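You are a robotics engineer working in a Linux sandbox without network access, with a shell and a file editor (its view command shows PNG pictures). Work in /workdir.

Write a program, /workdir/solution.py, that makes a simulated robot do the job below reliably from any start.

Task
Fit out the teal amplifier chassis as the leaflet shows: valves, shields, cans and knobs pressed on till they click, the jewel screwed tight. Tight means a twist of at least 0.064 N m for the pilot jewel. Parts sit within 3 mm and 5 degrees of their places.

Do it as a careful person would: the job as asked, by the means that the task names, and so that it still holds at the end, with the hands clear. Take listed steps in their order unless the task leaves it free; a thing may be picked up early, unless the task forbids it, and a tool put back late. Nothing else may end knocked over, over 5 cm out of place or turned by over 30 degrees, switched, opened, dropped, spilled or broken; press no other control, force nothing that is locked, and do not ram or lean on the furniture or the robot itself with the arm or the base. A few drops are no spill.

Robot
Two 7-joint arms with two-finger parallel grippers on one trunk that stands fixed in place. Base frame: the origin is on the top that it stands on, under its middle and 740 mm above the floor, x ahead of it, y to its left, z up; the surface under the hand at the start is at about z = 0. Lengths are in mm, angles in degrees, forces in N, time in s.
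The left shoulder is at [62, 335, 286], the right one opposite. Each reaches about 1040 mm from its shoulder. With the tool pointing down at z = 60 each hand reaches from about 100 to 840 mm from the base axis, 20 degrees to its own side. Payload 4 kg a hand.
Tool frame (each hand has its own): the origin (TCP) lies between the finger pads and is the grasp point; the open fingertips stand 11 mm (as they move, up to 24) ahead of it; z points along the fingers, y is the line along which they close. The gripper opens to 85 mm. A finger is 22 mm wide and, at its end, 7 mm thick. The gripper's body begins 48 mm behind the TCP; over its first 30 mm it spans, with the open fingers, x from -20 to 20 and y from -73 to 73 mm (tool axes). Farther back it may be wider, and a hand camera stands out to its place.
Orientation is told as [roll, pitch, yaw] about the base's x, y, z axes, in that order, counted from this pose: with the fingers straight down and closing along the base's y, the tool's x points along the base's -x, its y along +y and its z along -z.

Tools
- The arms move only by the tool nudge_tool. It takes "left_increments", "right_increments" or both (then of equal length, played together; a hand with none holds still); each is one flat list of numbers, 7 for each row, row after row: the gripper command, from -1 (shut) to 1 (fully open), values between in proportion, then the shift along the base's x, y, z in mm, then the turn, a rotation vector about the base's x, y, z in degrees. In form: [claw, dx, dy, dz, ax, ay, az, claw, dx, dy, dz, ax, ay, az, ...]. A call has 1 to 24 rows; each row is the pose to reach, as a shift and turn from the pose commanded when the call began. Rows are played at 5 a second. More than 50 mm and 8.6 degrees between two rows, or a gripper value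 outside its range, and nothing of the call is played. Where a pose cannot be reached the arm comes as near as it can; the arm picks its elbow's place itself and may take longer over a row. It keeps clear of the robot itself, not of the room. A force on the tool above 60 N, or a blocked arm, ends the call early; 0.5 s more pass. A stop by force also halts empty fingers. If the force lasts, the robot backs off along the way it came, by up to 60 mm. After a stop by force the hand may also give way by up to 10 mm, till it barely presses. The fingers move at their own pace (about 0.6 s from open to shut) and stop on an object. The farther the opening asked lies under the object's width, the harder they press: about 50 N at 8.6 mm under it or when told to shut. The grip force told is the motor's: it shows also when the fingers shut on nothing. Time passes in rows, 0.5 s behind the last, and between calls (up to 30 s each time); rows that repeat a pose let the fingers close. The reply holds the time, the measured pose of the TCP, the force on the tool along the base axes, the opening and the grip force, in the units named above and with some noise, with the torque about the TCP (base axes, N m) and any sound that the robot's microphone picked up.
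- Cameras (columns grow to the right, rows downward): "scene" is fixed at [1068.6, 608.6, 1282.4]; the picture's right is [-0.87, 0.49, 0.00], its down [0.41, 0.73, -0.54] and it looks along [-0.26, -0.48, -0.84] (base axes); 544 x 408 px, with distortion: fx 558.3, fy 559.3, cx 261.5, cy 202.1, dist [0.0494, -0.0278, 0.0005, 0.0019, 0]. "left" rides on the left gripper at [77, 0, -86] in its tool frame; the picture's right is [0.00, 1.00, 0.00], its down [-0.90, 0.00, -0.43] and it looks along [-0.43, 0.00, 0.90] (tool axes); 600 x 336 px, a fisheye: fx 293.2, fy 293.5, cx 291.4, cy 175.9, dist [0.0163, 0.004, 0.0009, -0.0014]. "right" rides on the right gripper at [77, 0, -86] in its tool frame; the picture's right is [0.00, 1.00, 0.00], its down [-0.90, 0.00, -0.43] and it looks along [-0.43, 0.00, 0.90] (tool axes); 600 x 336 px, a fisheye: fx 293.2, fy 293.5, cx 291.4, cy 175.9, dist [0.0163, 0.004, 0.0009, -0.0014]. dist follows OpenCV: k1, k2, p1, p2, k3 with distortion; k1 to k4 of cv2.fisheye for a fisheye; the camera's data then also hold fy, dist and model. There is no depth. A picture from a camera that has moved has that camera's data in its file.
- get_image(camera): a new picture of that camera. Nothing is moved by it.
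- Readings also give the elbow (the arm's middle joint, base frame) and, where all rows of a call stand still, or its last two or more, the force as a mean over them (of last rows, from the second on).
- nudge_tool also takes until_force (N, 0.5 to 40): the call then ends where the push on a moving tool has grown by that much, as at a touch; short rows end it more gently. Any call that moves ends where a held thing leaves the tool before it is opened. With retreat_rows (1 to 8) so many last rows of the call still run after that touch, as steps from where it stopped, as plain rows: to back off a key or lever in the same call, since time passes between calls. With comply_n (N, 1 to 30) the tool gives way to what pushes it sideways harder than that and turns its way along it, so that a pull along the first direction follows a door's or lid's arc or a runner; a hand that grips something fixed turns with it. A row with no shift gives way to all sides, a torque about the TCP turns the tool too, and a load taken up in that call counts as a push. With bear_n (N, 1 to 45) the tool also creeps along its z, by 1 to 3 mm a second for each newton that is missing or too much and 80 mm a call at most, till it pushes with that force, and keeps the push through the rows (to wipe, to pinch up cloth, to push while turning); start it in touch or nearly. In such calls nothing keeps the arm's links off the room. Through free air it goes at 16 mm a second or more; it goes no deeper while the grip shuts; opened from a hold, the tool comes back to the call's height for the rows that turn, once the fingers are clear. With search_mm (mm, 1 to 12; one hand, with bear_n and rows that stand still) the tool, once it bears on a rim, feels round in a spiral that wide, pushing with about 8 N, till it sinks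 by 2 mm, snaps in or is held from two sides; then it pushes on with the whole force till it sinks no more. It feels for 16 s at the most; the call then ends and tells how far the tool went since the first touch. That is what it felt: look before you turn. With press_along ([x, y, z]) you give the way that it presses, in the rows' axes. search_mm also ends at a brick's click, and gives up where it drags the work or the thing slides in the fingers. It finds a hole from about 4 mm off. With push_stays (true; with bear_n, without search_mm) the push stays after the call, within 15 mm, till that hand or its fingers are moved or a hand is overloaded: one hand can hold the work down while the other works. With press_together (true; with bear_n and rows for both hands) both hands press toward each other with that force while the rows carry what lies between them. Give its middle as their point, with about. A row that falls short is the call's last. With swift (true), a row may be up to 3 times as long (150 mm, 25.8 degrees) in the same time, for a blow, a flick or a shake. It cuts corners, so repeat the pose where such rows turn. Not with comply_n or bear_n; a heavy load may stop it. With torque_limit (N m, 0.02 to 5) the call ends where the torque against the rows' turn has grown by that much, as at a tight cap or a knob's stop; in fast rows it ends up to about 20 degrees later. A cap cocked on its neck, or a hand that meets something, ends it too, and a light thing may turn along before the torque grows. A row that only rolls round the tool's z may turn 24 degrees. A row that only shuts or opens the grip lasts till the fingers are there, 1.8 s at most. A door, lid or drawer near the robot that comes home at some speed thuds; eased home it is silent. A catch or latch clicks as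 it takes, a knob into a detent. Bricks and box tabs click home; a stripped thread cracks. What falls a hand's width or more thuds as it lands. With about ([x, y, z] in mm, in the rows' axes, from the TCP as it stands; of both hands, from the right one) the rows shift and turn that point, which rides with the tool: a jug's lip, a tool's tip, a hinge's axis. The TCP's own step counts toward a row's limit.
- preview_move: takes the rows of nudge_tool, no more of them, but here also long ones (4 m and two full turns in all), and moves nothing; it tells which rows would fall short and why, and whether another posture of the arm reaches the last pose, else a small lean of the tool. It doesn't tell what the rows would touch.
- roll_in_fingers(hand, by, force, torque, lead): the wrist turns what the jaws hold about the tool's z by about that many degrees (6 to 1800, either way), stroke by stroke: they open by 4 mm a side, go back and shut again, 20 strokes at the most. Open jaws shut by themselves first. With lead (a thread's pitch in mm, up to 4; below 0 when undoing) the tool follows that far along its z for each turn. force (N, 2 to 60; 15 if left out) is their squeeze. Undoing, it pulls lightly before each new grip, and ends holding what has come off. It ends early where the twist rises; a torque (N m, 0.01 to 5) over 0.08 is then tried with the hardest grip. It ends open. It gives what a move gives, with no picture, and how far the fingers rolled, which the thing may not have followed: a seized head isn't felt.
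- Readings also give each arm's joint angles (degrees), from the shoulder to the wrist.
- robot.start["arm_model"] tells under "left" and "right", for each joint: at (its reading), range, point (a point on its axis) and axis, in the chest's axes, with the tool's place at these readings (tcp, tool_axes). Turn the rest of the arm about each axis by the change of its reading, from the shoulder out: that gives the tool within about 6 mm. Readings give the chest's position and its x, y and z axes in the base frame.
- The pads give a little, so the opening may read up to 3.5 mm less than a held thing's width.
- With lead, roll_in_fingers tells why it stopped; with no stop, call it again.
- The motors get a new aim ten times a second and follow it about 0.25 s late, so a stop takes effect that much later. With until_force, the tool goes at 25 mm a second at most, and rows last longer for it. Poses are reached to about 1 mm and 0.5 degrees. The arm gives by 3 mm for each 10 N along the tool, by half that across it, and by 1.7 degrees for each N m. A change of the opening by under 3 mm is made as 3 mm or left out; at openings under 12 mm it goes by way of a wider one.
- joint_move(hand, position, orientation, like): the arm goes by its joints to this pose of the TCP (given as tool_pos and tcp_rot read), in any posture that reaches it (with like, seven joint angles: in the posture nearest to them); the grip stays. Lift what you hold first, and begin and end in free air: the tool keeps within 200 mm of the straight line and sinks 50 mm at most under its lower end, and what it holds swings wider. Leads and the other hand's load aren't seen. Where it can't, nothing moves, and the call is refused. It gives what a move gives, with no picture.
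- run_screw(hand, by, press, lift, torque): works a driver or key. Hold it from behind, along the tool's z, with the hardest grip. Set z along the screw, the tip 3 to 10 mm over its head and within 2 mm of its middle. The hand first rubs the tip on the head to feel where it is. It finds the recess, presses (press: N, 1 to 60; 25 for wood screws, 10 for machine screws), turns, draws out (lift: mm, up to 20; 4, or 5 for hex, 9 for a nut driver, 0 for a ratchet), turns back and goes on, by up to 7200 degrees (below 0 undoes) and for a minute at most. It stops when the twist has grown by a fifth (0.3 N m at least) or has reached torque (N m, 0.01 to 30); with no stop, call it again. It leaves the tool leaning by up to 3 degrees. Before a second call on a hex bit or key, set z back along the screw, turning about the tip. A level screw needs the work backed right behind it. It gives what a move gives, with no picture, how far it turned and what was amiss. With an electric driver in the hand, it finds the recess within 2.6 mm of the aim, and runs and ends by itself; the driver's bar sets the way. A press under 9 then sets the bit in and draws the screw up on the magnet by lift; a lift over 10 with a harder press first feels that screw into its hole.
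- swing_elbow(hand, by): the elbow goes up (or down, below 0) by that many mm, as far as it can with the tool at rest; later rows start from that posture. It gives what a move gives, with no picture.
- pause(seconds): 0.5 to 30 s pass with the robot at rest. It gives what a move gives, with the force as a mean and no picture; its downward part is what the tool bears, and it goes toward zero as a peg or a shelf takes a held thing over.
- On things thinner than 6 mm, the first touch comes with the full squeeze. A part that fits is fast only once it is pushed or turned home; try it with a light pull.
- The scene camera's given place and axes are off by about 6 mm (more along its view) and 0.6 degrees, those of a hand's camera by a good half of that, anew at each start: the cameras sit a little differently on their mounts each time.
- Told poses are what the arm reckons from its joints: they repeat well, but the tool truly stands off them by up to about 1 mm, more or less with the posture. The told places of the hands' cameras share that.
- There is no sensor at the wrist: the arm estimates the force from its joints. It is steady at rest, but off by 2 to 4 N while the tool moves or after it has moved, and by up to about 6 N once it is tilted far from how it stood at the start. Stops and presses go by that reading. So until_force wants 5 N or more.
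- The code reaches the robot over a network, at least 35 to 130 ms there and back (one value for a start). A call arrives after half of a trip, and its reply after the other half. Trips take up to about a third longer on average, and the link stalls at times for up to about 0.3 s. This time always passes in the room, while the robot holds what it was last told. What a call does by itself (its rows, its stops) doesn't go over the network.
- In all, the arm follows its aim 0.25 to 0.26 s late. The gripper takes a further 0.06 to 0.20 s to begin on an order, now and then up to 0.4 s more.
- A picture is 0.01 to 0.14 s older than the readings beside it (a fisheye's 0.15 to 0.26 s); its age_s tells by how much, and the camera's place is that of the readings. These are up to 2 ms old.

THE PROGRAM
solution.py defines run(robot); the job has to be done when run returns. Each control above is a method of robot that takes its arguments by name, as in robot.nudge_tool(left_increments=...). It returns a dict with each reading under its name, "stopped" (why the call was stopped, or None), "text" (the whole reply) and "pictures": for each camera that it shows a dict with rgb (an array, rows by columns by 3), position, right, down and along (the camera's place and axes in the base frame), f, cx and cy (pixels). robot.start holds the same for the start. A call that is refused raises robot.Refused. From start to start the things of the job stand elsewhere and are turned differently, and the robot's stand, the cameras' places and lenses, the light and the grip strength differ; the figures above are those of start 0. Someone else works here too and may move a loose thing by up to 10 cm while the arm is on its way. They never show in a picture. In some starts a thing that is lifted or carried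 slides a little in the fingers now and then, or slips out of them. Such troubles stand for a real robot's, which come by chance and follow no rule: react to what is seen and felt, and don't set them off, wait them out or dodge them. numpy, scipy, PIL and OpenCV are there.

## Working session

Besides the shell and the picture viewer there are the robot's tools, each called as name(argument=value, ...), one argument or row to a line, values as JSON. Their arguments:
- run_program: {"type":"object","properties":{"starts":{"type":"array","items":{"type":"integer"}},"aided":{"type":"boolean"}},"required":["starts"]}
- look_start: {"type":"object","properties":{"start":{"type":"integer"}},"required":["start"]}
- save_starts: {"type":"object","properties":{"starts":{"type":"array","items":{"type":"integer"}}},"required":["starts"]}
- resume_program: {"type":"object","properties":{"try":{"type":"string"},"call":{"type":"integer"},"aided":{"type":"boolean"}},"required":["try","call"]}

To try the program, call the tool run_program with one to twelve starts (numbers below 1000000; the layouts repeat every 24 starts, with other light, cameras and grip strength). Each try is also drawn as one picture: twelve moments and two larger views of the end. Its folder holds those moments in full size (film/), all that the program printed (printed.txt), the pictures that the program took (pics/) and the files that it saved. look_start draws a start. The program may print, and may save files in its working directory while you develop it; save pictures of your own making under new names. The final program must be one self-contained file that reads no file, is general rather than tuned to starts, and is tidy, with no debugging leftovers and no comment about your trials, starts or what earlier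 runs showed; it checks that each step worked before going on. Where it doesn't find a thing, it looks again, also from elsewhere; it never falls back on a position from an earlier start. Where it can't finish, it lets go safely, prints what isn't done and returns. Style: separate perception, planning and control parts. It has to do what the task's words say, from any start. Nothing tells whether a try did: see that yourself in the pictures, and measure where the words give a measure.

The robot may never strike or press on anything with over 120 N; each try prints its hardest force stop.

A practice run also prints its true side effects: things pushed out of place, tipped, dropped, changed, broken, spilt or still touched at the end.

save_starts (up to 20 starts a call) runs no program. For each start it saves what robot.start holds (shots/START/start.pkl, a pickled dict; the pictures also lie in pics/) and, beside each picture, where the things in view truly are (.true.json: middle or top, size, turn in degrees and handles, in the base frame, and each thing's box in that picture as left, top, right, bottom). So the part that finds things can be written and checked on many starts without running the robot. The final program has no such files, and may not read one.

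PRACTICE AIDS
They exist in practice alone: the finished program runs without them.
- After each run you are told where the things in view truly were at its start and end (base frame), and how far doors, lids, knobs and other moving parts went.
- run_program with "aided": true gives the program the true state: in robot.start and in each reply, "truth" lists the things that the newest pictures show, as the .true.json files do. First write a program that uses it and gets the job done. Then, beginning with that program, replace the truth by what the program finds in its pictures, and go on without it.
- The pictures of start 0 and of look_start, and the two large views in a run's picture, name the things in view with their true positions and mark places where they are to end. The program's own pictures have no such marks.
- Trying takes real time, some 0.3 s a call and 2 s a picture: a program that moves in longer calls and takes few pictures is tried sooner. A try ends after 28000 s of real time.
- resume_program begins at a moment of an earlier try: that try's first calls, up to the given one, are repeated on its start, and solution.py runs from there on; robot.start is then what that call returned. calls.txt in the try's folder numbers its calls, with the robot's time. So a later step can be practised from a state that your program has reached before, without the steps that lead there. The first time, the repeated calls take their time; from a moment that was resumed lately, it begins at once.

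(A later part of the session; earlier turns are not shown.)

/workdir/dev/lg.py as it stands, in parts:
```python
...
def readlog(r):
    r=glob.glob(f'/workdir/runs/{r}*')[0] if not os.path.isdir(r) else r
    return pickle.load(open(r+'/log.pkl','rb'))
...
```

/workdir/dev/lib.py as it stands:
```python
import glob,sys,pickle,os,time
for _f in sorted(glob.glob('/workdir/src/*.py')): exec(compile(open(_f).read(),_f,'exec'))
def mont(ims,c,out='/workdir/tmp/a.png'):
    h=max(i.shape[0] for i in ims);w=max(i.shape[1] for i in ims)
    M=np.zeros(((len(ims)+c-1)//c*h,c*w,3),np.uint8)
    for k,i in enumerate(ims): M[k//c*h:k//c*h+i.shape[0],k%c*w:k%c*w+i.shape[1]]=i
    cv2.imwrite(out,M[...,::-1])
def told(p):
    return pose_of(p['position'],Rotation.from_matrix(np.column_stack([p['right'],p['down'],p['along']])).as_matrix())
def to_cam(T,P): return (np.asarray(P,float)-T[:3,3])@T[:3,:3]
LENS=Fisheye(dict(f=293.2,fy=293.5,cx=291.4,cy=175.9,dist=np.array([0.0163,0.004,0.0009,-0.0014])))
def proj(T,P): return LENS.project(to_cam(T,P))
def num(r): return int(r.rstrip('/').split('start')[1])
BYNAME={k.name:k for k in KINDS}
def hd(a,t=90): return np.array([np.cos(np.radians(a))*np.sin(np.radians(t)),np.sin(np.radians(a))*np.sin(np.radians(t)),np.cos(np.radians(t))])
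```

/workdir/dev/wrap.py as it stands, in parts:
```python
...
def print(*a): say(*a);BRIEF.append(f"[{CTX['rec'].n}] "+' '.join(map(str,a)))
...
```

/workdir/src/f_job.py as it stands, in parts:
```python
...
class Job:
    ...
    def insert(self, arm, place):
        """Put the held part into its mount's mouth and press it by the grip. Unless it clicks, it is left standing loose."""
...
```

```bash
cd /workdir && cat src/d2_grasps.py src/b5_bench.py
```

```text
ROLLS = pose_of(np.zeros(3), turn(UP, np.arange(0, 360, 15)))
HOVER = 45.0
SLIM_MARGIN, WIDE_MARGIN = 6.0, 16.0


@functools.cache
def grips_of(kind):
    """Tool poses in a part's frame that hold it across its axis, and how firm and balanced each hold is."""
    lean, height, past = np.array(list(itertools.product(range(-165, 181, 15), np.linspace(*kind.hold, 7), (-1, 2, 5, 10)))).T
    rotations, tip = turn([0, 1, 0], lean) @ TOOL_DOWN, tip_ahead(kind.width)
    grips = pose_of(UP * (height - kind.length / 2)[:, None] - rotations[:, :, 2] * (tip - past)[:, None], rotations)
    heights = np.arange(*kind.hold) + 0.5 - kind.length / 2
    line = apply(np.linalg.inv(grips), heights[:, None] * UP)
    touched = (abs(line[..., 0]) < PAD_HALF_WIDTH - 1) & (line[..., 2] < tip - 1) & (line[..., 2] > tip - PAD_LENGTH)
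    length = touched.sum(axis=1)
    offset = abs(touched @ heights) / np.maximum(length, 1)
    room = Obstacles(bodies=[Body(kind, np.zeros(3))]).gap(grips, hand_spheres(2 * kind.radius + SLIM_MARGIN))
    usable = (length >= 7) & (room > 1.5)
    return grips[usable], (4 * np.minimum(length / min(20, len(heights) - 4), 1) - offset / 12)[usable]


def end_grips_of(kind):
    """Tool poses in a part's frame that hold it by its two ends, and how firm each hold is."""
    flip, past, beside = np.array(list(itertools.product((-90, 90), (3, 5, 8), (-7, -4, 0, 4, 7)))).T
    rotations = turn([1, 0, 0], flip)
    positions = rotations[:, :, 0] * beside[:, None] - rotations[:, :, 2] * (tip_ahead(kind.length) - past)[:, None]
    return pose_of(positions, rotations), past / 4 - abs(beside) / 5


def widest_opening(part, pose, obstacles, margin):
    """The widest opening, up to a margin round a part, for which the hand is about as clear as it can be."""
    openings = np.minimum(part.span(pose[:3, 1]) + np.linspace(margin, SLIM_MARGIN, 7), FULL_OPENING)
    gaps = np.array([obstacles.gap(pose, hand_spheres(opening), 4) for opening in openings])
    return openings[np.argmax(gaps > gaps.max() - 0.8)]


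class Holds:
    """How well each arm can hold a body in its place with each of some grips, and the tool poses for that."""

    def __init__(self, body, grips, obstacles, hover=HOVER, sides=tuple(SHOULDERS), least_gap=1.2):
        self.body, self.merit, self.poses = body, {}, {}
        poses = body.frame @ ROLLS[:, None] @ grips
        lean, slant = angle_between(poses[..., :3, 2], -UP), abs(poses[..., 2, 1])
        ease = {side: np.minimum(Posture(side, poses).ease, Posture(side, shifted(poses, UP * hover)).ease) for side in sides}
        left = (lean < 68) & (slant < 0.72) & (np.max(list(ease.values()), axis=0) > 0)
        span = body.span(poses[0, 0, :3, 1])
        slim, gaps = hand_spheres(span + SLIM_MARGIN), np.zeros((3,) + lean.shape)
        left[left] = obstacles.gap(poses[left], slim[slim[:, 3] < 1], 2) > least_gap
        gaps[0, left] = obstacles.gap(poses[left], slim, 4)
        left &= gaps[0] > least_gap
        left[left] = is_open_above(poses[left], slim[slim[:, 3] > 7], obstacles)
        wide = hand_spheres(span + WIDE_MARGIN)
        gaps[1, left] = obstacles.gap(poses[left], wide[wide[:, 3] < 4], 4)
        gaps[2, left] = obstacles.gap(poses[left], slim[slim[:, 3] > 4], 10)
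        room = gaps[0] / 2.5 + np.maximum(gaps[1], 0) / 4 + (gaps[2] - 10) / 6
        for side in sides:
            able = left & (ease[side] > 0)
            able[able] = arm_gap(side, poses[able], wide[-1:], obstacles, 2) > least_gap
            merit = room + np.minimum(ease[side], 15) / 8 - (lean / 45) ** 2 - 5 * slant
            merit[~able] = -np.inf
            self.merit[side], self.poses[side] = merit.max(axis=0), poses[merit.argmax(axis=0), np.arange(len(grips))]

    def link(self, other, bonus=0):
        """The best way to carry the body from this place to the other's: (merit, side, grip's number)."""
        totals = {side: merit + other.merit[side] + bonus for side, merit in self.merit.items()}
        return max((total.max(), side, int(total.argmax())) for side, total in totals.items())


def tool_for(held, goal, tool):
    """The tool pose, turned as little as may be from the present one, that brings a held body to a goal."""
    axis = tool[:3, :3] @ held.axis
    rotation = turn(np.cross(axis, goal.axis), angle_between(axis, goal.axis)) @ tool[:3, :3]
    return pose_of(goal.centre - rotation @ held.centre, rotation)


def plan_press(part, obstacles):
    """The arm, the tool pose and the opening with which the fingertips rest on a standing part's top, or None."""
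    opening, leans = 0.6 * part.kind.width, np.arange(-40, 41, 8)
    heights, radii = np.transpose(part.kind.pieces[-1])
    top = np.interp(-opening / 2, -radii, heights) if radii[-1] < opening / 2 else heights[-1]
    rotations = turn([0, 1, 0], leans) @ TOOL_DOWN
    edges = np.column_stack([-np.sign(leans) * PAD_HALF_WIDTH, 0 * leans, np.full(len(leans), tip_ahead(opening))])
    holds = Holds(part, pose_of(UP * (top - part.kind.length / 2) - dot(rotations, edges[:, None]), rotations), obstacles)
    merit, side, grip = holds.link(holds)
    return (side, holds.poses[side][grip], opening) if merit > -np.inf else None


def plan_strokes(part, obstacles):
    """How to screw a standing part: the arm, the tool pose at the start of each stroke and the stroke's angle, or None.

    A leaning tool rolls about another axis than the part's, so its strokes are short.
    """
    spheres, options = hand_spheres(part.kind.width + 12), []
    for lean, stroke in itertools.product(range(-21, 22, 3), (90, 60, 40, 24, 12)):
        if stroke * lean ** 2 < 5500:
            rotation = turn([0, 1, 0], lean) @ TOOL_DOWN
            grip = pose_of(part.at(4 + abs(lean) / 6) - part.centre - rotation[:, 2] * tip_ahead(part.kind.width), rotation)
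            poses = part.frame @ ROLLS[:, None] @ grip @ pose_of(np.zeros(3), turn(UP, np.linspace(-stroke / 2, stroke / 2, 7)))
            gaps = obstacles.gap(poses, spheres[spheres[:, 3] > 4], 8).min(axis=1)
            for side in SHOULDERS:
                ease = np.minimum(Posture(side, poses).ease, Posture(side, shifted(poses, UP * 20)).ease).min(axis=1)
                merits = np.where((gaps > 2) & (ease > 0), gaps + np.minimum(ease, 10) / 3 + stroke / 15 - abs(lean), -np.inf)
                options.append((merits.max(), side, poses[merits.argmax(), 0], stroke))
    best = max(options, key=lambda option: option[0])
    return best[1:] if best[0] > -np.inf else None


class MouthSearch:
    """The dabs of a part's foot on its mount, and where to dab next. Heights are counted from the seat.

    A socket draws a plug in from some way off, but may let it sink only a little before the catch. So a plug that
    lies a little low and does not click is dabbed aside once, to feel how high the rim is. A shield that is far off is nudged
    toward the mouth by the valve inside it.
    """

    OFFSETS = np.array(list(itertools.product(np.arange(-6, 6.1, 0.25), repeat=2)))

    def __init__(self, place):
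        self.place, self.dabs, self.nudges = place, [], []
        self.reach = 1.0 if place.kind is CAN else 1.6 if place.kind.plug else 0.8

    @property
    def rim(self):
        felt = max((height for _, _, height in self.dabs[-4:]), default=-np.inf)
        if self.place.kind.plug and len(self.dabs) > 1:
            return min(felt, self.place.rim + 4)
        return np.clip(felt, self.place.rim, self.place.rim + 4)

    @property
    def clearance(self):
        return max(self.rim, self.place.rim) + 4

    def is_low(self, height):
        return height < self.rim - 1.8

    def is_in(self, height):
        if self.place.kind.plug:
            return height < self.rim - (0.45 * (self.place.rim - 3) if len(self.dabs) > 1 else 5.5)
        return height < self.rim - 0.45 * self.place.rim

    def next_spot(self, aim, sideways):
        if len(self.dabs) == 1 and self.is_low(self.dabs[0][2]):
            return aim + 4.5 * unit(sideways)
        spots, chance = aim + self.OFFSETS, (1 + np.sum(self.OFFSETS ** 2, axis=1) / 5) ** -3
        for tried, ended, height in self.dabs:
            away = np.linalg.norm(spots - np.array([tried, ended])[:, None], axis=-1) / self.reach
            chance *= 1 + 1e4 * np.exp(-8 * away[1] ** 2) if self.is_in(height) else 1 - 0.95 * np.exp(-away.min(axis=0) ** 4)
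        for tried, direction in self.nudges:
            chance *= np.where((spots - tried) @ direction > 1, 1, 0.05)
        return spots[np.argmax(chance)]


def settle(body, views):
    """A body that nearly stands or lies on the table, the board or the deck is taken to do so exactly."""
    for level in (0, BOARD_TOP, DECK_TOP):
        spot = (*body.centre[:2], level)
        for ideal, turns in ((standing(body.kind, spot), 0.01), (lying(body.kind, spot, heading_of(body.axis)), 10)):
            if abs(ideal.centre[2] - body.centre[2]) < 2.2 and angle_between(ideal.axis, body.axis) < 450 / body.kind.length:
                fitted = fit_body(ideal, views, (3, 3, 0.01, 0.01, turns), reaches=(2.5,))[0]
                return Body(body.kind, fitted.centre, fitted.axis, body.sureness, body.evidence)
    return body


def find_leaflet(views):
    """The box of the leaflet, which leans back from an edge on the table."""
    shares = np.array(list(itertools.product([0], *[(-1.12, -0.92, -0.4, 0, 0.4, 0.92, 1.12)] * 2)))
    signs = np.where(abs(shares).max(axis=1) < 1, 1, -1)
    lean = pose_of(np.zeros(3), turn([0, 1, 0], -LEAFLET_LEAN)) @ pose_of(UP * LEAFLET_HALF[2], np.eye(3))
    trials = np.array(list(itertools.product(range(150, 850, 40), range(-400, 401, 50), range(-80, 81, 10))), float)
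    for step in (12, 4, 1.5, 0):
        poses = level_pose(*trials.T) @ lean
        points, votes = apply(poses, shares * LEAFLET_HALF), 0
        for view in views:
            chance, shown = view.sample(view.chance_of("leaflet"), points)
            votes = votes + (shown * (chance - 0.3 * (signs > 0))) @ signs
        trials = trials[np.argmax(votes)] + np.array(list(itertools.product(range(-3, 4), repeat=3))) * [step, step, step / 4]
    return [(poses[np.argmax(votes)], LEAFLET_HALF)] if votes.max() > 12 else []


def find_cloth(views):
    """Boxes, strip by strip and layer upon layer, round the space that the views show to be filled with cloth."""
    columns = np.array(list(itertools.product(range(60, 1000, 10), range(-700, 700, 10))), np.float32)
    boxes = []
    for height in range(15, 230, 30):
        points = np.column_stack([columns, np.full(len(columns), height)])
        chances, shown = np.array([view.sample(view.chance_of("cloth"), points) for view in views]).transpose(1, 0, 2)
        columns = columns[(chances * shown).sum(axis=0) > np.maximum(0.75 * shown.sum(axis=0), 1.3)]
        for strip in np.unique(columns[:, 0] // 20):
            members = columns[columns[:, 0] // 20 == strip]
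            low, high = members.min(axis=0), members.max(axis=0)
            boxes.append((pose_of((*(low + high) / 2, height), np.eye(3)), (*(high - low) / 2 + 9, 22)))
    return boxes


class Bench:
    """What is known of the workplace: the poses of chassis and board, the scenery, the loose things and the fitted parts."""

    def __init__(self, cameras):
        self.chassis, self.board, self.tracker = None, None, Tracker(cameras)
        self.scenery, self.loose, self.fitted = [], [], []

    @property
    def part_count(self):
        return len(self.fitted) + sum(body.kind in PART_KINDS for body in self.loose)

    def seat(self, place):
        return place.seated.moved(self.chassis)

    def is_over_deck(self, point):
        local = apply(np.linalg.inv(self.chassis), [point])[0]
        return local[2] > DECK_TOP and np.all(abs(local[:2]) < CHASSIS_BOXES[0][1][:2])

    def part_in(self, place):
        """The loose part that stands in the mouth of a place's mount, or None."""
        offsets = {part: part.centre - self.seat(place).centre for part in self.loose if part.kind is place.kind}
        return next((part for part, offset in offsets.items() if np.hypot(*offset[:2]) < 5 and offset[2] < 5), None)

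    def landmarks(self):
        """What shows at each of the chassis' places, in its own frame."""
        return list({**MOUNTS, **{place.xy: place.seated for place in self.fitted}}.values())

    def chassis_boxes(self):
        return [(self.chassis @ pose_of(middle, np.eye(3)), half) for middle, half in CHASSIS_BOXES]

    def obstacles(self, without=None, floor=True):
        boxes = self.chassis_boxes() + self.scenery
        if floor:
            boxes += [(pose_of((0, 0, LEAD_THICKNESS - 500), np.eye(3)), (2000, 2000, 500)),
                      (shifted(self.board, UP * BOARD_HALF[2]), BOARD_HALF)]
        bodies = [body.moved(self.chassis) for body in self.landmarks()] + [ring.moved(self.board) for ring in BOARD_RINGS]
        return Obstacles(boxes, bodies + [body for body in self.loose if body is not without])

    def locate_chassis(self, views):
        """Find the chassis in views of the whole bench. False if it doesn't show."""
        chassis, landmarks = find_layout(self.landmarks(), views)
        if landmarks >= 7:
            self.compare_chassis(fit_layout(chassis, self.landmarks(), views)[0])
        return landmarks >= 7

    def compare_chassis(self, pose):
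        """Take a rough pose of the chassis for true if it is far from the one that has been tracked."""
        middles = [body.centre for body in MOUNTS.values()]
        if self.chassis is None or np.median(np.linalg.norm(apply(pose, middles) - apply(self.chassis, middles), axis=1)) > 4.5:
            self.chassis = pose
            self.tracker.loosen(Tracker.NUDGE)

    def track_chassis(self, view, reaches=(8, 3, 1.5)):
        self.chassis = self.tracker.correct(self.chassis, self.landmarks(), view, reaches)

    def locate_furniture(self, views):
        """Find the board and the scenery in views of the whole bench. False if the board doesn't show."""
        board, rings = find_layout(BOARD_RINGS, views)
        if rings >= 4:
            self.board, self.scenery = fit_layout(board, BOARD_RINGS, views)[0], find_leaflet(views) + find_cloth(views)
        return rings >= 4

    def loosen_near(self, poses, spheres):
        """Count as loose again the fitted parts that some spheres may have touched; of two in one place, the outer one."""
        outer = [place for place in {place.xy: place for place in self.fitted}.values()
                 if place.kind is not JEWEL and not any(map(self.seat(place).overlaps, self.loose))]
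        gaps = [Obstacles(bodies=[self.seat(place)]).gap(poses, spheres, 40).min() for place in outer]
        for place, gap in zip(outer, gaps):
            if gap < max(min(gaps), 0) + 10:
                self.fitted.remove(place)
                self.loose.append(self.seat(place))

    def refit_chassis(self, view):
        """Refine the chassis' pose by a close view. False if the view shows that the chassis stands far from it."""
        pose, explained = fit_layout(self.chassis, self.landmarks(), [view], (12, 6, 2.5))
        landmarks = [body.moved(pose) for body in self.landmarks()]
        bare, shown = view.sample(view.chance_of("background"), [body.centre for body in landmarks])
        traced = sum(len(view.outline_near(body, 12)) for body in landmarks)
        if bare[shown].sum() > 0.3 * shown.sum() + 0.7 or explained < 0.4 * traced - 10:
            return False
        if explained > max(0.75 * traced, 100):
            self.compare_chassis(pose)
        self.track_chassis(view)
        return True

    def check_fitted(self, views):
        """Strike out the fitted parts whose mounts the views show to be bare."""
        for place in list(self.fitted):
            mouth = MOUNTS[place.xy].moved(self.chassis).at(place.mount.length)
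            chances = [chance for chance, shown in (view.sample(view.chance_of(place.mount), mouth) for view in views) if shown]
            if sum(chance > 0.7 for chance in chances) >= max(2, 0.3 * len(chances)):
                self.fitted.remove(place)

    def _backing(self, body, views):
        """For each view that shows a body's place, how well it bears the body out."""
        points = body.at(np.array([0.3, 0.5, 0.7]) * body.kind.length)
        screen, result = Obstacles(self.chassis_boxes() + self.scenery), []
        for view in views:
            chance, shown = view.sample(view.part_chance if body.kind in PART_KINDS else view.chance_of(body.kind), points)
            sight = body.centre + np.arange(15, 150, 8)[:, None] * unit(view.eye - body.centre)
            if shown[1] and screen.distances(sight, 0).min() > 0:
                result.append(chance[shown].mean())
        return result

    def update(self, views):
        """Take in the loose things that the views show, and forget those that they show to be gone. Returns the former."""
        sightings = [s for view in views for s in view.sightings
                     if s.kind in (*PART_KINDS, LEAD_PLUG) and np.linalg.norm(s.at_height(60) - view.eye) < view.range]
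        taken = [body.moved(self.chassis) for body in self.landmarks() if body.kind in PART_KINDS]
        found = []
        for group in match_sightings(sightings):
            body = settle(body_from(group, [s.view for s in group]), [s.view for s in group])
            backing = self._backing(body, views)
            rivals = [other for other in taken if (body.kind, other.kind) != (SHIELD, SMALL_VALVE)] + found
            if body.evidence > 30 and backing and np.mean(backing) > 0.55 and not any(map(body.overlaps, rivals)):
                found.append(body)
        for old in self.loose:
            for body in filter(old.overlaps, found):
                if body.kind is old.kind:
                    body.sureness += np.clip(old.sureness, 0, 0.7) * (body.axis @ old.axis)
                    body.axis, body.sureness = np.copysign(1, body.sureness) * body.axis, abs(body.sureness)
        kept = [(old, self._backing(old, views)) for old in self.loose if not any(map(old.overlaps, found))]
        self.loose = found + [old for old, backing in kept if len(backing) < 2 or max(backing) > 0.5]
        return found
```

```bash
cd /workdir/dev; cat > ../tmp/aimsp.py <<'E'
import sys;sys.path.insert(0,'/workdir/dev')
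from lg import *
for r in sorted(glob.glob('/workdir/runs/'+sys.argv[1])):
    if not os.path.exists(r+'/log.pkl'): continue
    L=readlog(r)['log']
    for i,e in enumerate(L):
        if 'search_mm' in e['k']:
            s=e['side'];P=lambda e:np.array(e['r'][s+'_tool_pos']);F=lambda e:np.array(e['r'][s+'_force'])
            # before: back to the last until_force call
            j=i-1;sh=np.zeros(3)
            while 'until_force' not in L[j]['k']:
                sh+=np.reshape(L[j]['k'][s+'_increments'],(-1,7))[-1,1:4];j-=1
            F0=F(L[j]);before=P(L[j])+sh-P(L[i-1]);st0=bool(L[j]['r']['stopped'])
            tot=np.zeros(3);ok=False
            for f in L[i+1:i+30]:
                if 'pic' in f: continue
                if f['r']['stopped'] or s+'_increments' not in f['k'] or 'search_mm' in f['k']: break
                tot+=np.reshape(f['k'][s+'_increments'],(-1,7))[-1,1:4]
                if tot[2]>15 or f['r'][s+'_width']>e['r'][s+'_width']+4: ok=True;break
            if ok: print(r[-7:],e['n'],e['k']['search_mm'],'before',before.round(1),'*' if st0 else '',(F(L[i-1])-F0).round(0),'| moved',(P(e)-P(L[i-1])).round(1),f"dt {e['r']['time']-L[i-1]['r']['time']:.0f}",'| aim after',(P(f)-tot-P(e)).round(1),(F(e)-F0).round(0),'snap' in e['r']['text'])
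E
python3 ../tmp/aimsp.py '043*' | cut -c1-200
```

```text
tart100 528 2.5 before [ 0.1  0.3 -5.5]  [-3.  1.  8.] | moved [ 1.9  1.2 -6.7] dt 4 | aim after [ 0.   0.  -0.2] [ 0. -0.  0.] False
tart100 564 2.5 before [ 0.5 -0.5 -5.9]  [-2. -0. 12.] | moved [-0.3  1.7 -6.6] dt 5 | aim after [-0.2  0.  -0.3] [0. 2. 1.] False
tart100 737 4 before [ 0.   0.3 -5.7]  [-2.  1. 11.] | moved [  1.1   2.6 -10.3] dt 4 | aim after [ 0.1 -0.1 -0.1] [-0.  0.  3.] False
tart100 773 4 before [-0.8  0.6 -7.6]  [-2.  3. 10.] | moved [  0.7   2.3 -10.2] dt 5 | aim after [-0.1  0.  -0.1] [-1. -0. -0.] False
tart100 917 4 before [ 0.8  0.4 -6.3]  [-4. -2. 10.] | moved [  0.7   1.1 -10.1] dt 5 | aim after [ 0.5 -0.1 -0.3] [1. 1. 1.] False
tart101 486 2.5 before [-0.9 -0.7 -7.5]  [-3. -2. 10.] | moved [ 2.6 -0.9 -6.7] dt 8 | aim after [ 0.  -0.1  0.1] [-2. -1.  0.] False
tart101 688 2.5 before [ 0.   0.3 -6.8]  [-3.  2. 11.] | moved [ 0.7  0.3 -6.2] dt 3 | aim after [0. 0. 0.] [-1.  1.  3.] False
tart101 1096 4 before [-0.1  0.4 -8.3]  [-4.  3. 12.] | moved [  1.4   0.2 -10.1] dt 5 | aim after [0.  0.1 0. ] [-1.  1.  3.] False
tart101 1169 4 before [-0.3 -0.1 -4.9]  [-2. -2.  9.] | moved [ 0.  -1.2 -9.6] dt 3 | aim after [-0.1  0.1 -1. ] [ 0. -1.  2.] False
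start90 404 2.5 before [-0.6  0.2 -9.5]  [-2.  1. 14.] | moved [-0.1  3.2 -6.4] dt 7 | aim after [-0.2 -0.4 -1.2] [-0.  1.  2.] False
start90 436 2.5 before [-0.4  0.2 -8.1]  [-4.  2. 13.] | moved [-0.5  3.1 -6.9] dt 6 | aim after [-0.1  0.  -0.7] [-2.  0.  2.] False
start90 488 2.5 before [-0.4  0.3 -7.7]  [-3.  3. 12.] | moved [-0.6  2.6 -6.9] dt 7 | aim after [0.2 0.4 0. ] [-1. -0.  2.] False
start90 743 4 before [-0.3 -0.5 -7.7]  [-3.  2. 10.] | moved [-1.   0.6 -9.8] dt 17 | aim after [0. 0. 0.] [ 2. -1.  8.] False
start90 838 4 before [-0.   0.2 -8.5]  [-4.  1. 11.] | moved [-1.6  0.3 -9.9] dt 2 | aim after [0.  0.1 0. ] [-0.  0.  2.] False
start91 346 2.5 before [-0.  -0.1 -5.8]  [-2.  2. 11.] | moved [-0.1  2.8 -6.7] dt 4 | aim after [ 0.1 -0.2  0. ] [ 1. -2.  1.] False
start91 405 2.5 before [ 0.   0.3 -5.7]  [-2.  2. 12.] | moved [-2.8  2.  -0.2] dt 17 | aim after [-3.2  4.6 -6.8] [ 1. -5.  7.] False
start91 474 2.5 before [-0.4  0.1 -7.6]  [-3.  0. 12.] | moved [-1.8  1.6 -6.8] dt 6 | aim after [ 0.1 -0.1 -0.2] [-1. -1.  1.] False
start91 629 2.5 before [-0.1  0.4 -5.9]  [-4.  1. 10.] | moved [-2.  -0.7 -6.2] dt 5 | aim after [ 0.1  0.  -0.9] [-0. -2.  0.] False
start91 1044 4 before [-1.   0.2 -7.7]  [-3.  2. 11.] | moved [ -2.4  -0.3 -10.3] dt 4 | aim after [-0.3  0.  -1.3] [2. 0. 0.] False
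start91 1076 4 before [-0.5  0.6 -8. ]  [-2. -3. 11.] | moved [ -0.6  -1.3 -10.1] dt 4 | aim after [ 0.   0.  -0.4] [ 0. -1. -1.] False
start91 1110 4 before [-0.4 -0.2 -8.1]  [-2. -2. 11.] | moved [ -2.5   0.8 -10.4] dt 17 | aim after [-0.1  0.2 -0.4] [ 1. -1.  1.] False
start92 579 2.5 before [-0.3  0.5 -5. ]  [-1. -2. 10.] | moved [ 0.9  0.8 -6.1] dt 3 | aim after [0. 0. 0.] [-1. -0.  3.] False
start92 932 4 before [ 0.  -0.4 -5.6]  [-1. -2. 13.] | moved [  0.6   1.8 -10.1] dt 4 | aim after [-0.2 -0.2 -0.1] [4. 0. 2.] False
start93 464 2.5 before [-0.4  0.3 -6.8]  [-2.  2. 10.] | moved [ 0.8  1.1 -7.8] dt 6 | aim after [ 0.   0.  -0.1] [2. 0. 1.] True
start93 493 2.5 before [-0.3 -0.4 -6.8]  [-2.  3. 10.] | moved [-1.8 -2.8 -6.5] dt 8 | aim after [ 0.1  0.2 -1.2] [2. 4. 1.] False
start93 628 2.5 before [-0.3  0.3 -7.3]  [-1. -1. 10.] | moved [ 1.2  1.2 -6.6] dt 4 | aim after [-0.2  0.  -0.5] [ 2. -2.  0.] False
start93 927 4 before [-0.5  0.  -8. ]  [-5. -3. 12.] | moved [ -1.6   0.5 -10.2] dt 3 | aim after [-0.1 -0.1 -0.1] [-1.  0.  1.] False
start93 963 4 before [-1.1  1.2 -8.7]  [-3.  1. 10.] | moved [ -0.5   2.5 -10.5] dt 4 | aim after [ 0.  -0.2  0. ] [-2.  2.  2.] False
start93 994 4 before [-0.9 -0.  -8.6]  [-5.  0. 10.] | moved [ -1.1   2.1 -10.3] dt 4 | aim after [0. 0. 0.] [-2.  0.  2.] False
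start94 333 2.5 before [-0.1  0.1 -6. ]  [-3.  2.  9.] | moved [ 0.   2.9 -6.7] dt 6 | aim after [ 0.5  0.  -0.3] [-1.  0.  1.] False
start94 398 2.5 before [-1.1  0.5 -7.9]  [-2.  1. 12.] | moved [ 1.   3.3 -6.7] dt 6 | aim after [-0.1  0.4 -0.6] [-1. -1. -0.] False
start94 556 4 before [-0.2  0.2 -8.4]  [-4. -2. 11.] | moved [ -2.5  -0.5 -10.1] dt 4 | aim after [ 0.3  0.1 -1.3] [-1. -3.  2.] False
start94 587 4 before [-0.4 -0.4 -6.8]  [-4. -1.  9.] | moved [-1.1  0.5 -1.8] dt 17 | aim after [-0.9  1.3 -6.4] [-2. -3.  7.] False
start94 652 4 before [-0.8 -0.1 -8. ]  [-5.  2. 10.] | moved [ -0.8   1.2 -10.1] dt 2 | aim after [-0.1  0.  -0.3] [-1. -1.  0.] False
start94 748 4 before [-0.1 -0.4 -7.9]  [-5.  0. 11.] | moved [-1.7 -0.1 -9.5] dt 2 | aim after [ 0.   0.  -0.1] [-0.  1. -1.] False
start94 804 4 before [-0.6  0.1 -8.5]  [-3.  2. 10.] | moved [ -2.1   4.4 -10.3] dt 11 | aim after [-0.2  0.2 -1.1] [1. 0. 1.] False
start95 417 2.5 before [-0.4  0.1 -7.5]  [-2.  2. 12.] | moved [-1.2  2.6 -6.8] dt 7 | aim after [ 0.   0.1 -0.5] [-0. -0.  2.] False
start95 449 2.5 before [-0.8 -0.1 -6.7]  [-2.  1.  9.] | moved [-3.7  2.6 -6.4] dt 6 | aim after [ 0.1 -0.1 -0.1] [-2.  1. -0.] False
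start95 871 4 before [-0.3 -0.1 -7.6]  [-3.  1. 11.] | moved [ -1.6  -1.2 -10. ] dt 3 | aim after [-0.1  0.  -0.1] [2. 0. 1.] False
start96 430 2.5 before [-0.5  0.1 -8.4]  [-1. -0. 10.] | moved [-1.1  2.9 -6.5] dt 10 | aim after [ 0.   0.  -0.1] [-1. -2.  1.] False
start96 484 2.5 before [-0.6 -0.2 -6. ]  [-2.  0.  9.] | moved [-1.   2.1 -6.5] dt 6 | aim after [-0.1 -0.2 -0.8] [-1. -2.  1.] False
start96 820 4 before [-0.  -0.1 -7. ]  [-2.  2. 11.] | moved [ -1.2   0.7 -10.2] dt 3 | aim after [-0.2  0.   0.1] [2. 2. 1.] False
start96 873 4 before [-0.1 -0.4 -5.4]  [-2. -2. 10.] | moved [ -1.6   1.7 -10.5] dt 17 | aim after [0.1 0.1 0. ] [ 0. -2.  2.] False
start96 1001 4 before [-0.3  0.2 -7.6]  [-2.  1. 10.] | moved [  0.8   2.3 -10.5] dt 17 | aim after [0. 0. 0.] [-1. -1. 10.] False
start97 346 2.5 before [-0.8 -0.3 -6.8]  [-1.  1.  8.] | moved [-2.5 -3.2 -6.6] dt 5 | aim after [ 0.1  0.3 -0.7] [ 1. -2.  1.] False
start97 404 2.5 before [-0.  -0.4 -5.8]  [-2. -0. 11.] | moved [-1.   0.  -7.1] dt 11 | aim after [-0.3  0.  -0.6] [-0.  0.  1.] False
start98 452 2.5 before [-0.8  0.  -8.3]  [-4.  4. 12.] | moved [-0.6  0.9 -6.8] dt 6 | aim after [ 0.2 -0.9 -0.5] [0. 3. 4.] False
start98 545 2.5 before [-1.1  0.  -8.3]  [-1.  2. 14.] | moved [ 1.2  2.3 -6.6] dt 6 | aim after [ 0.  -0.3 -0.7] [-1. -1.  4.] False
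start98 623 2.5 before [-0.5  0.3 -7.1]  [-5.  2. 12.] | moved [-0.6  2.8 -6.8] dt 6 | aim after [-0.1  0.2 -0.7] [-3. -1.  2.] False
start98 916 4 before [-1.4 -0.1 -9.3]  [-4.  2. 10.] | moved [-2.4 -0.1 -9.9] dt 3 | aim after [ 0.8 -0.1 -0.8] [ 1. -2.  1.] False
start99 433 2.5 before [ 0.  -0.2 -7.6]  [-3. -3. 14.] | moved [-1.1  2.4 -6.7] dt 6 | aim after [-0.1  0.1 -0.5] [-1. -2.  3.] False
start99 484 2.5 before [ 0.  -0.7 -6.9]  [-1. -2. 12.] | moved [-1.2  1.9 -6.7] dt 6 | aim after [ 0.1 -0.2  0. ] [2. 0. 2.] False
start99 645 4 before [-0.2 -0.2 -7.9]  [-4.  2.  9.] | moved [ -1.2   1.  -10.4] dt 3 | aim after [0.1 0.  0. ] [-0.  1. -0.] False
start99 680 4 before [ 0.2  0.9 -8.4]  [-3. -3. 11.] | moved [ -1.2   1.  -10.3] dt 6 | aim after [ 0.1 -0.3 -0.9] [-1. -2.  2.] False
start99 712 4 before [-0.3  0.2 -5.9]  [-2.  2.  8.] | moved [ -2.4  -0.1 -10.6] dt 17 | aim after [-0.1  0.   0.1] [-0. -3. -1.] False
```

```bash
cd /workdir && awk -F'[][ ]' '$2>=330 && $2<=640' runs/043_start91/trace.txt | cut -c1-240; cd dev; python3 lg.py 043_start91 399 412 | cut -c1-250
```

```text
[330 t666] PICK left valve shield [664.0, 331.0, 25.0] err [0.5, 0.8, 0.5] tilt 90/90 sure 3.0 lean 30 grip 60 merit 9.4 -> SEAT
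[339 t690]   held err [1.0, 1.0, 1.3] tilt 0/0 
[339 t690]   refit True [-0.0, -0.0] 175.0
[341 t692]   held err [0.8, 1.2, 0.7] tilt 0/0 
[353 t712]   pushes 3 [0.4,2.6,65.8]@10/4 spiral[0.0,0.5,59.3] [0.1,2.4,57.2]@24/6S
[363 t733] PICK left valve shield [562.0, 364.0, 20.0] err [0.7, 0.2, 0.6] tilt 102/102 sure 2.4 lean 42 grip 60 merit 7.3 -> ('UP', [670.0, 185.0, 43.0])
[376 t764]   held err [-0.3, 1.0, -1.3] tilt 0/1 
[386 t782] PICK left valve shield [671.0, 185.0, 43.0] err [0.6, 0.5, -0.0] tilt 0/0 sure 3.7 lean 0 grip 0 merit 12.9 -> SEAT
[397 t806]   held err [-0.2, 0.6, 0.3] tilt 0/0 
[397 t806]   refit True [-0.0, 0.1] 175.0
[400 t814]   held err [-0.2, 0.4, 0.0] tilt 0/0 
[409 t846] valve shield: something is in the part's way
[409 t846]   RECOVER [('right', None, 'heard: snap')]
[409 t846]   pushes 2 [61.9,2.4,64.8]@10/2 spiral[64.4,1.0,64.6]
[413 t855]   held err [-0.2, -0.3, -0.2] tilt 0/1 
[425 t877] PICK left valve shield [671.0, 185.0, 43.0] err [1.2, 0.3, -0.0] tilt 0/0 sure 3.8 lean 0 grip 0 merit 13.3 -> SEAT
[435 t899]   held err [1.1, -0.9, -0.2] tilt 0/0 
[435 t899]   refit True [-0.0, 0.0] 175.0
[437 t901]   held err [1.1, -0.5, -0.1] tilt 0/0 
[439 t906] valve shield: something is in the part's way
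[439 t906]   RECOVER [('right', None, 'heard: snap')]
[441 t910]   held err [1.4, -0.0, -0.3] tilt 0/0 
[455 t935] PICK left valve shield [670.0, 185.0, 43.0] err [1.0, -0.0, -0.0] tilt 0/0 sure 3.7 lean 0 grip 0 merit 12.9 -> SEAT
[465 t955]   held err [0.7, -0.4, 0.2] tilt 0/0 
[465 t955]   refit True [-0.0, 0.0] 175.0
[468 t962]   held err [0.4, 0.8, 0.5] tilt 0/0 
[479 t982]   pushes 3 [123.2,2.4,64.7]@12/2 spiral[124.3,1.5,57.9] [124.7,1.9,56.4]@20/5S
[489 t1005] PICK right valve shield [554.0, -452.0, 13.0] err [0.4, 1.2, 0.5] tilt 90/90 sure 2.4 lean 45 grip 45 merit 6.2 -> SEAT
[501 t1032]   held err [-0.9, -0.0, -0.1] tilt 0/1 
[501 t1032]   refit True [0.1, 0.1] 175.0
[503 t1034]   held err [-1.0, -0.2, -0.6] tilt 0/1 
[505 t1039] valve shield: something is in the part's way
[505 t1039]   RECOVER [('left', None, 'heard: snap')]
[507 t1043]   held err [0.6, -0.3, -0.4] tilt 0/3 
[523 t1077] PICK left valve shield [669.0, 186.0, 43.0] err [0.5, 0.4, -0.0] tilt 0/0 sure 3.7 lean 15 grip 15 merit 15.3 -> SEAT
[533 t1094]   held err [0.6, -0.6, -0.0] tilt 0/0 
[533 t1094]   refit True [-0.0, -0.0] 175.0
[535 t1096]   held err [0.1, -0.2, 0.4] tilt 0/0 
[537 t1101] valve shield: something is in the part's way
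[537 t1101]   RECOVER []
[539 t1106]   held err [-0.3, 0.5, 0.1] tilt 0/3 
[553 t1129] PICK left valve shield [670.0, 184.0, 43.0] err [0.9, 0.3, -0.0] tilt 0/0 sure 3.7 lean 15 grip 15 merit 16.0 -> SEAT
[563 t1149]   held err [-0.7, 0.5, -0.1] tilt 0/0 
[563 t1149]   refit True [-0.0, -0.0] 175.0
[565 t1151]   held err [-0.0, 0.4, -0.2] tilt 0/0 
[567 t1156] valve shield: something is in the part's way
[567 t1156]   RECOVER []
[571 t1164]   held err [0.5, 1.0, 0.2] tilt 1/0 
[583 t1184] PICK left valve shield [671.0, 185.0, 43.0] err [1.2, 1.2, -0.0] tilt 0/0 sure 3.7 lean 45 grip 45 merit 17.3 -> SEAT
[592 t1202]   held err [0.6, 1.2, -0.5] tilt 0/0 
[592 t1202]   refit True [-0.1, -0.1] 175.0
[594 t1205]   held err [-0.0, 1.2, -0.0] tilt 0/0 
[596 t1210] valve shield: something is in the part's way
[596 t1210]   RECOVER []
[598 t1214]   held err [0.6, 0.8, -0.4] tilt 0/0 
[612 t1237] PICK left valve shield [672.0, 184.0, 43.0] err [1.6, 0.2, -0.0] tilt 0/0 sure 3.7 lean 0 grip 0 merit 16.2 -> SEAT
[622 t1256]   held err [0.6, 0.1, 0.6] tilt 0/0 
[622 t1256]   refit True [-0.0, 0.0] 175.0
[624 t1258]   held err [0.6, -0.7, 0.8] tilt 0/1 
[634 t1276]   pushes 3 [62.1,2.1,65.1]@10/5 spiral[62.5,2.7,59.0] [61.9,3.0,56.2]@15/5S
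399 l travel t814 [583.0, 28.1, 158.9] [0, 0, 120] rows 6 miss [-0.5, -0.3, -0.0] 0.1 model [631, 0, 70, 30] J [22, 48, -18, 62, 14, 71, 22] F [0, 1, 2] w 26.0  
400 l PIC insert>find_mouth>line_up>bring_over>check_held
401 l dab t817 [583.7, 28.3, 104.9] [0, 0, 120] rows 14 miss [0.2, -0.1, -0.0] 0.1 model [618, 0, 63, 30] J [22, 52, -17, 66, 15, 64, 21] F [1, -1, 0] w 26.0 {'until_force': 14.0} 
402 l dab t818 [583.4, 28.0, 100.8] [0, 0, 120] rows 3 miss [-0.3, -0.3, 0.1] 0.0 model [617, 0, 63, 30] J [22, 52, -17, 66, 15, 64, 21] F [1, -1, 3] w 26.0  
403 l dab t820 [583.6, 28.0, 100.8] [0, 0, 120] rows 3 miss [0.2, 0.0, 3.5] 0.1 model [617, 0, 62, 30] J [22, 52, -17, 66, 15, 64, 21] F [0, 0, 7] w 26.0  
404 l dab t821 [583.7, 28.0, 100.7] [0, 0, 120] rows 3 miss [0.1, 0.0, 2.1] 0.2 model [617, 0, 62, 30] J [22, 52, -17, 66, 15, 64, 21] F [-1, 1, 12] w 26.0  
405 l dab t838 [580.9, 30.0, 100.5] [0, 1, 119] rows 5 miss [-2.8, 2.0, -0.2] 1.0 model [618, 0, 63, 30] J [21, 51, -17, 68, 15, 62, 21] F [2, -5, 7] w 26.0 {'bear_n': 10.0, 'search_mm': 2.5, 'press_along': [0, 0, -1]} 
406 l lift t839 [580.7, 30.1, 100.4] [0, 1, 120] rows 5 miss [-0.2, 0.1, -4.5] 0.8 model [611, 0, 61, 31] J [21, 51, -17, 69, 14, 61, 21] F [4, -6, 0] w 26.0 {'until_force': np.float64(17.2)} 
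407 l dab t840 [581.2, 29.8, 100.5] [0, 0, 121] rows 1 miss [-1.4, 2.1, 0.1] 0.4 model [615, 0, 62, 29] J [22, 52, -17, 67, 14, 63, 20] F [2, -4, 0] w 26.0 {'until_force': 14.0} 
408 l lift t841 [581.0, 30.0, 100.5] [0, 1, 121] rows 2 miss [1.4, -2.0, 4.4] 0.5 model [611, 0, 62, 29] J [22, 51, -16, 68, 14, 62, 20] F [4, -7, 5] w 26.0  
409 l lift t846 [578.0, 34.4, 152.1] [0, -1, 122] rows 19 miss [-3.0, 4.4, -6.8] 1.2 model [626, 0, 69, 29] J [22, 48, -17, 64, 13, 70, 21] F [0, 1, -1] w 25.5 {'until_force': np.float64(15.6)} 
410 l travel t851 [666.7, 190.0, 77.2] [0, -1, 16] rows 24 miss [-0.2, 0.2, -0.3] 0.2 model [628, 0, 62, 150] J [-2, 60, -37, 62, 35, 68, 131] F [0, -1, 2] w 25.5  
411 l travel t853 [666.8, 190.0, 77.5] [0, -1, 16]  J [7, 55, -13, 63, 12, 63, 144] F [0, -1, 0] w 25.5 {'hand': 'left', 'by': 32.11839312584095} 
412 l travel t855 [670.5, 185.6, 72.7] [0, 0, 15] rows 6 miss [0.4, 0.4, -0.2] 0.4 model [635, 0, 63, 151] J [7, 56, -13, 61, 12, 64, 144] F [-1, 1, 2] w 25.5  
```

```bash
cd /workdir && awk -F'[][ ]' '$2>=565 && $2<=660' runs/043_start94/trace.txt | cut -c1-240; cd dev; python3 lg.py 043_start94 582 600 | cut -c1-250
```

```text
[569 t1137] PICK right control knob [581.0, -359.0, 22.0] err [0.8, -0.9, -0.0] tilt 0/0 sure 3.5 lean 15 grip 15 merit 12.7 -> SEAT
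[579 t1161]   held err [-0.9, -0.3, -0.3] tilt 0/0 
[579 t1161]   refit True [0.1, -0.1] 85.8
[581 t1164]   held err [-0.1, 0.0, -0.5] tilt 0/0 
[591 t1193] control knob: something is in the part's way
[591 t1193]   RECOVER [('left', None, 'heard: snap')]
[591 t1193]   pushes 2 [74.7,-62.5,71.8]@10/2 spiral[75.1,-61.3,70.0]
[594 t1201]   held err [0.5, -0.5, -0.9] tilt 0/0 
[606 t1222] PICK right control knob [456.0, -12.0, 22.0] err [1.1, -1.4, -0.0] tilt 0/0 sure 3.4 lean 15 grip 15 merit 13.2 -> SEAT
[609 t1226] control knob: the part is not where it was
[609 t1226]   RECOVER [('left', None, 'heard: snap')]
[621 t1257] control knob: the part is not where it was
[621 t1257]   RECOVER [('left', None, 'heard: snap')]
[632 t1285] PICK left control knob [480.0, -99.0, 22.0] err [1.5, -1.1, -0.0] tilt 0/0 sure 3.5 lean 15 grip 15 merit 12.8 -> SEAT
[643 t1314]   held err [-0.1, -0.1, 0.3] tilt 0/0 
[643 t1314]   refit True [-0.0, 0.0] 85.7
[646 t1318]   held err [-0.2, -0.3, 0.1] tilt 0/0 
[658 t1333]   pushes 3 [135.7,-62.2,71.6]@11/5 spiral[136.8,-61.9,61.6] [136.6,-61.6,60.1]@22/7S
582 r dab t1165 [679.2, -6.2, 105.8] [0, -15, -30] rows 2 miss [0.0, 0.4, 0.6] 0.5 model [671, -14, 66, -111] J [25, 61, -24, 48, 37, 70, 102] F [1, 0, 1] w 22.7 {'until_force': 8.0} 
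583 r dab t1166 [679.4, -6.1, 101.9] [0, -15, -30] rows 3 miss [0.2, 0.1, -0.5] 0.1 model [671, -15, 66, -111] J [25, 62, -24, 48, 37, 70, 102] F [0, 0, 0] w 22.7  
584 r dab t1168 [679.5, -5.9, 101.0] [0, -15, -30] rows 3 miss [0.1, 0.2, 2.7] 0.2 model [671, -15, 65, -111] J [25, 62, -23, 48, 37, 70, 102] F [-1, -1, 4] w 22.7  
585 r dab t1169 [679.6, -5.8, 101.0] [0, -15, -30] rows 3 miss [0.1, 0.1, 2.5] 0.1 model [670, -15, 65, -110] J [25, 62, -23, 49, 37, 69, 101] F [-2, 0, 7] w 22.7  
586 r dab t1170 [679.6, -5.8, 101.0] [0, -15, -30] rows 3 miss [0.0, 0.0, 2.1] 0.0 model [670, -15, 65, -110] J [25, 62, -23, 49, 37, 69, 101] F [-2, -1, 10] w 22.7  
587 r dab t1187 [678.5, -5.3, 99.2] [0, -15, -30] rows 5 miss [-1.1, 0.5, -1.8] 0.3 model [670, -15, 65, -111] J [26, 62, -23, 49, 36, 69, 102] F [-1, -3, 8] w 22.7 {'bear_n': 10.0, 'search_mm': 4, 'press_along': [0, 0, -1]} 
588 r lift t1188 [678.4, -5.2, 99.3] [0, -15, -30] rows 6 miss [-0.1, 0.1, -5.9] 0.2 model [671, -15, 66, -111] J [26, 62, -23, 49, 36, 70, 102] F [2, -2, 0] w 22.7 {'until_force': np.float64(20.6)} 
589 r dab t1190 [677.8, -6.4, 98.6] [0, -15, -30] rows 1 miss [-0.5, 0.8, -0.7] 0.1 model [669, -15, 65, -111] J [25, 61, -23, 49, 36, 69, 102] F [2, 2, -1] w 22.7 {'until_force': 8.0} 
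590 r lift t1192 [678.0, -6.2, 92.4] [0, -15, -30] rows 2 miss [0.8, -0.7, 0.4] 0.3 model [668, -15, 64, -111] J [25, 62, -23, 50, 36, 68, 102] F [1, 1, 0] w 22.7  
591 r lift t1193 [677.7, -6.0, 97.8] [0, -15, -30] rows 6 miss [-0.3, 0.2, -1.0] 0.1 model [669, -14, 65, -111] J [25, 61, -23, 49, 36, 69, 102] F [3, 0, -4] w 22.7 {'until_force': np.float64(13.4)} 
592 r travel t1199 [455.7, -5.4, 127.8] [0, -15, -105] rows 24 miss [-0.8, 0.9, 0.8] 0.4 model [595, -8, 74, -28] J [37, 47, -13, 72, 16, 75, 22] F [1, -1, -1] w 22.7  
593 r travel t1201 [456.7, -6.7, 66.3] [0, -15, -105] rows 10 miss [0.1, 0.0, 0.1] 0.4 model [584, -8, 67, -27] J [38, 51, -12, 76, 18, 68, 20] F [-2, -4, 0] w 22.7  
594 r PIC recover>free_hand>set_down>bring_over>check_held
595 r set_down t1202 [456.6, -7.4, 51.5] [0, -15, -105] rows 2 miss [-0.0, -0.7, 0.3] 0.3 model [582, -8, 65, -27] J [37, 53, -12, 76, 18, 66, 20] F [0, -1, 0] w 22.7  
596 r set_down t1205 [456.9, -6.7, 40.5] [0, -15, -105] rows 24 miss [0.3, 0.1, 23.8] 0.2 model [580, -9, 61, -26] J [38, 54, -11, 76, 18, 65, 20] F [-2, 0, 2] w 22.7 {'until_force': 8.0} stopped in row 12 (right hand): the force on the tool changed 
597 r let_go t1207 [457.0, -6.7, 40.5] [0, -15, -105] rows 2 miss [0.1, 0.0, 0.0] 0.0 model [582, -8, 64, -27] J [38, 54, -11, 76, 18, 65, 20] F [-2, -1, 1] w 38.9  
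598 r let_go t1208 [457.1, -6.7, 85.7] [0, -15, -105] rows 4 miss [0.1, 0.0, 0.2] 0.1 model [588, -8, 69, -27] J [37, 50, -12, 75, 17, 70, 21] F [-2, -2, 0] w 38.9  
599 r free_hand t1209 [456.8, -6.7, 85.4] [0, -15, -105] rows 2 miss [-0.3, 0.0, -0.3] 0.0 model [588, -8, 69, -28] J [37, 50, -12, 75, 17, 70, 21] F [-1, -1, 0] w 44.8  
600 r free_hand t1211 [457.1, -6.7, 175.7] [0, -15, -105] rows 6 miss [0.3, 0.0, 0.3] 0.1 model [609, -7, 81, -29] J [37, 44, -13, 69, 16, 82, 24] F [-3, -2, -2] w 44.8  
```

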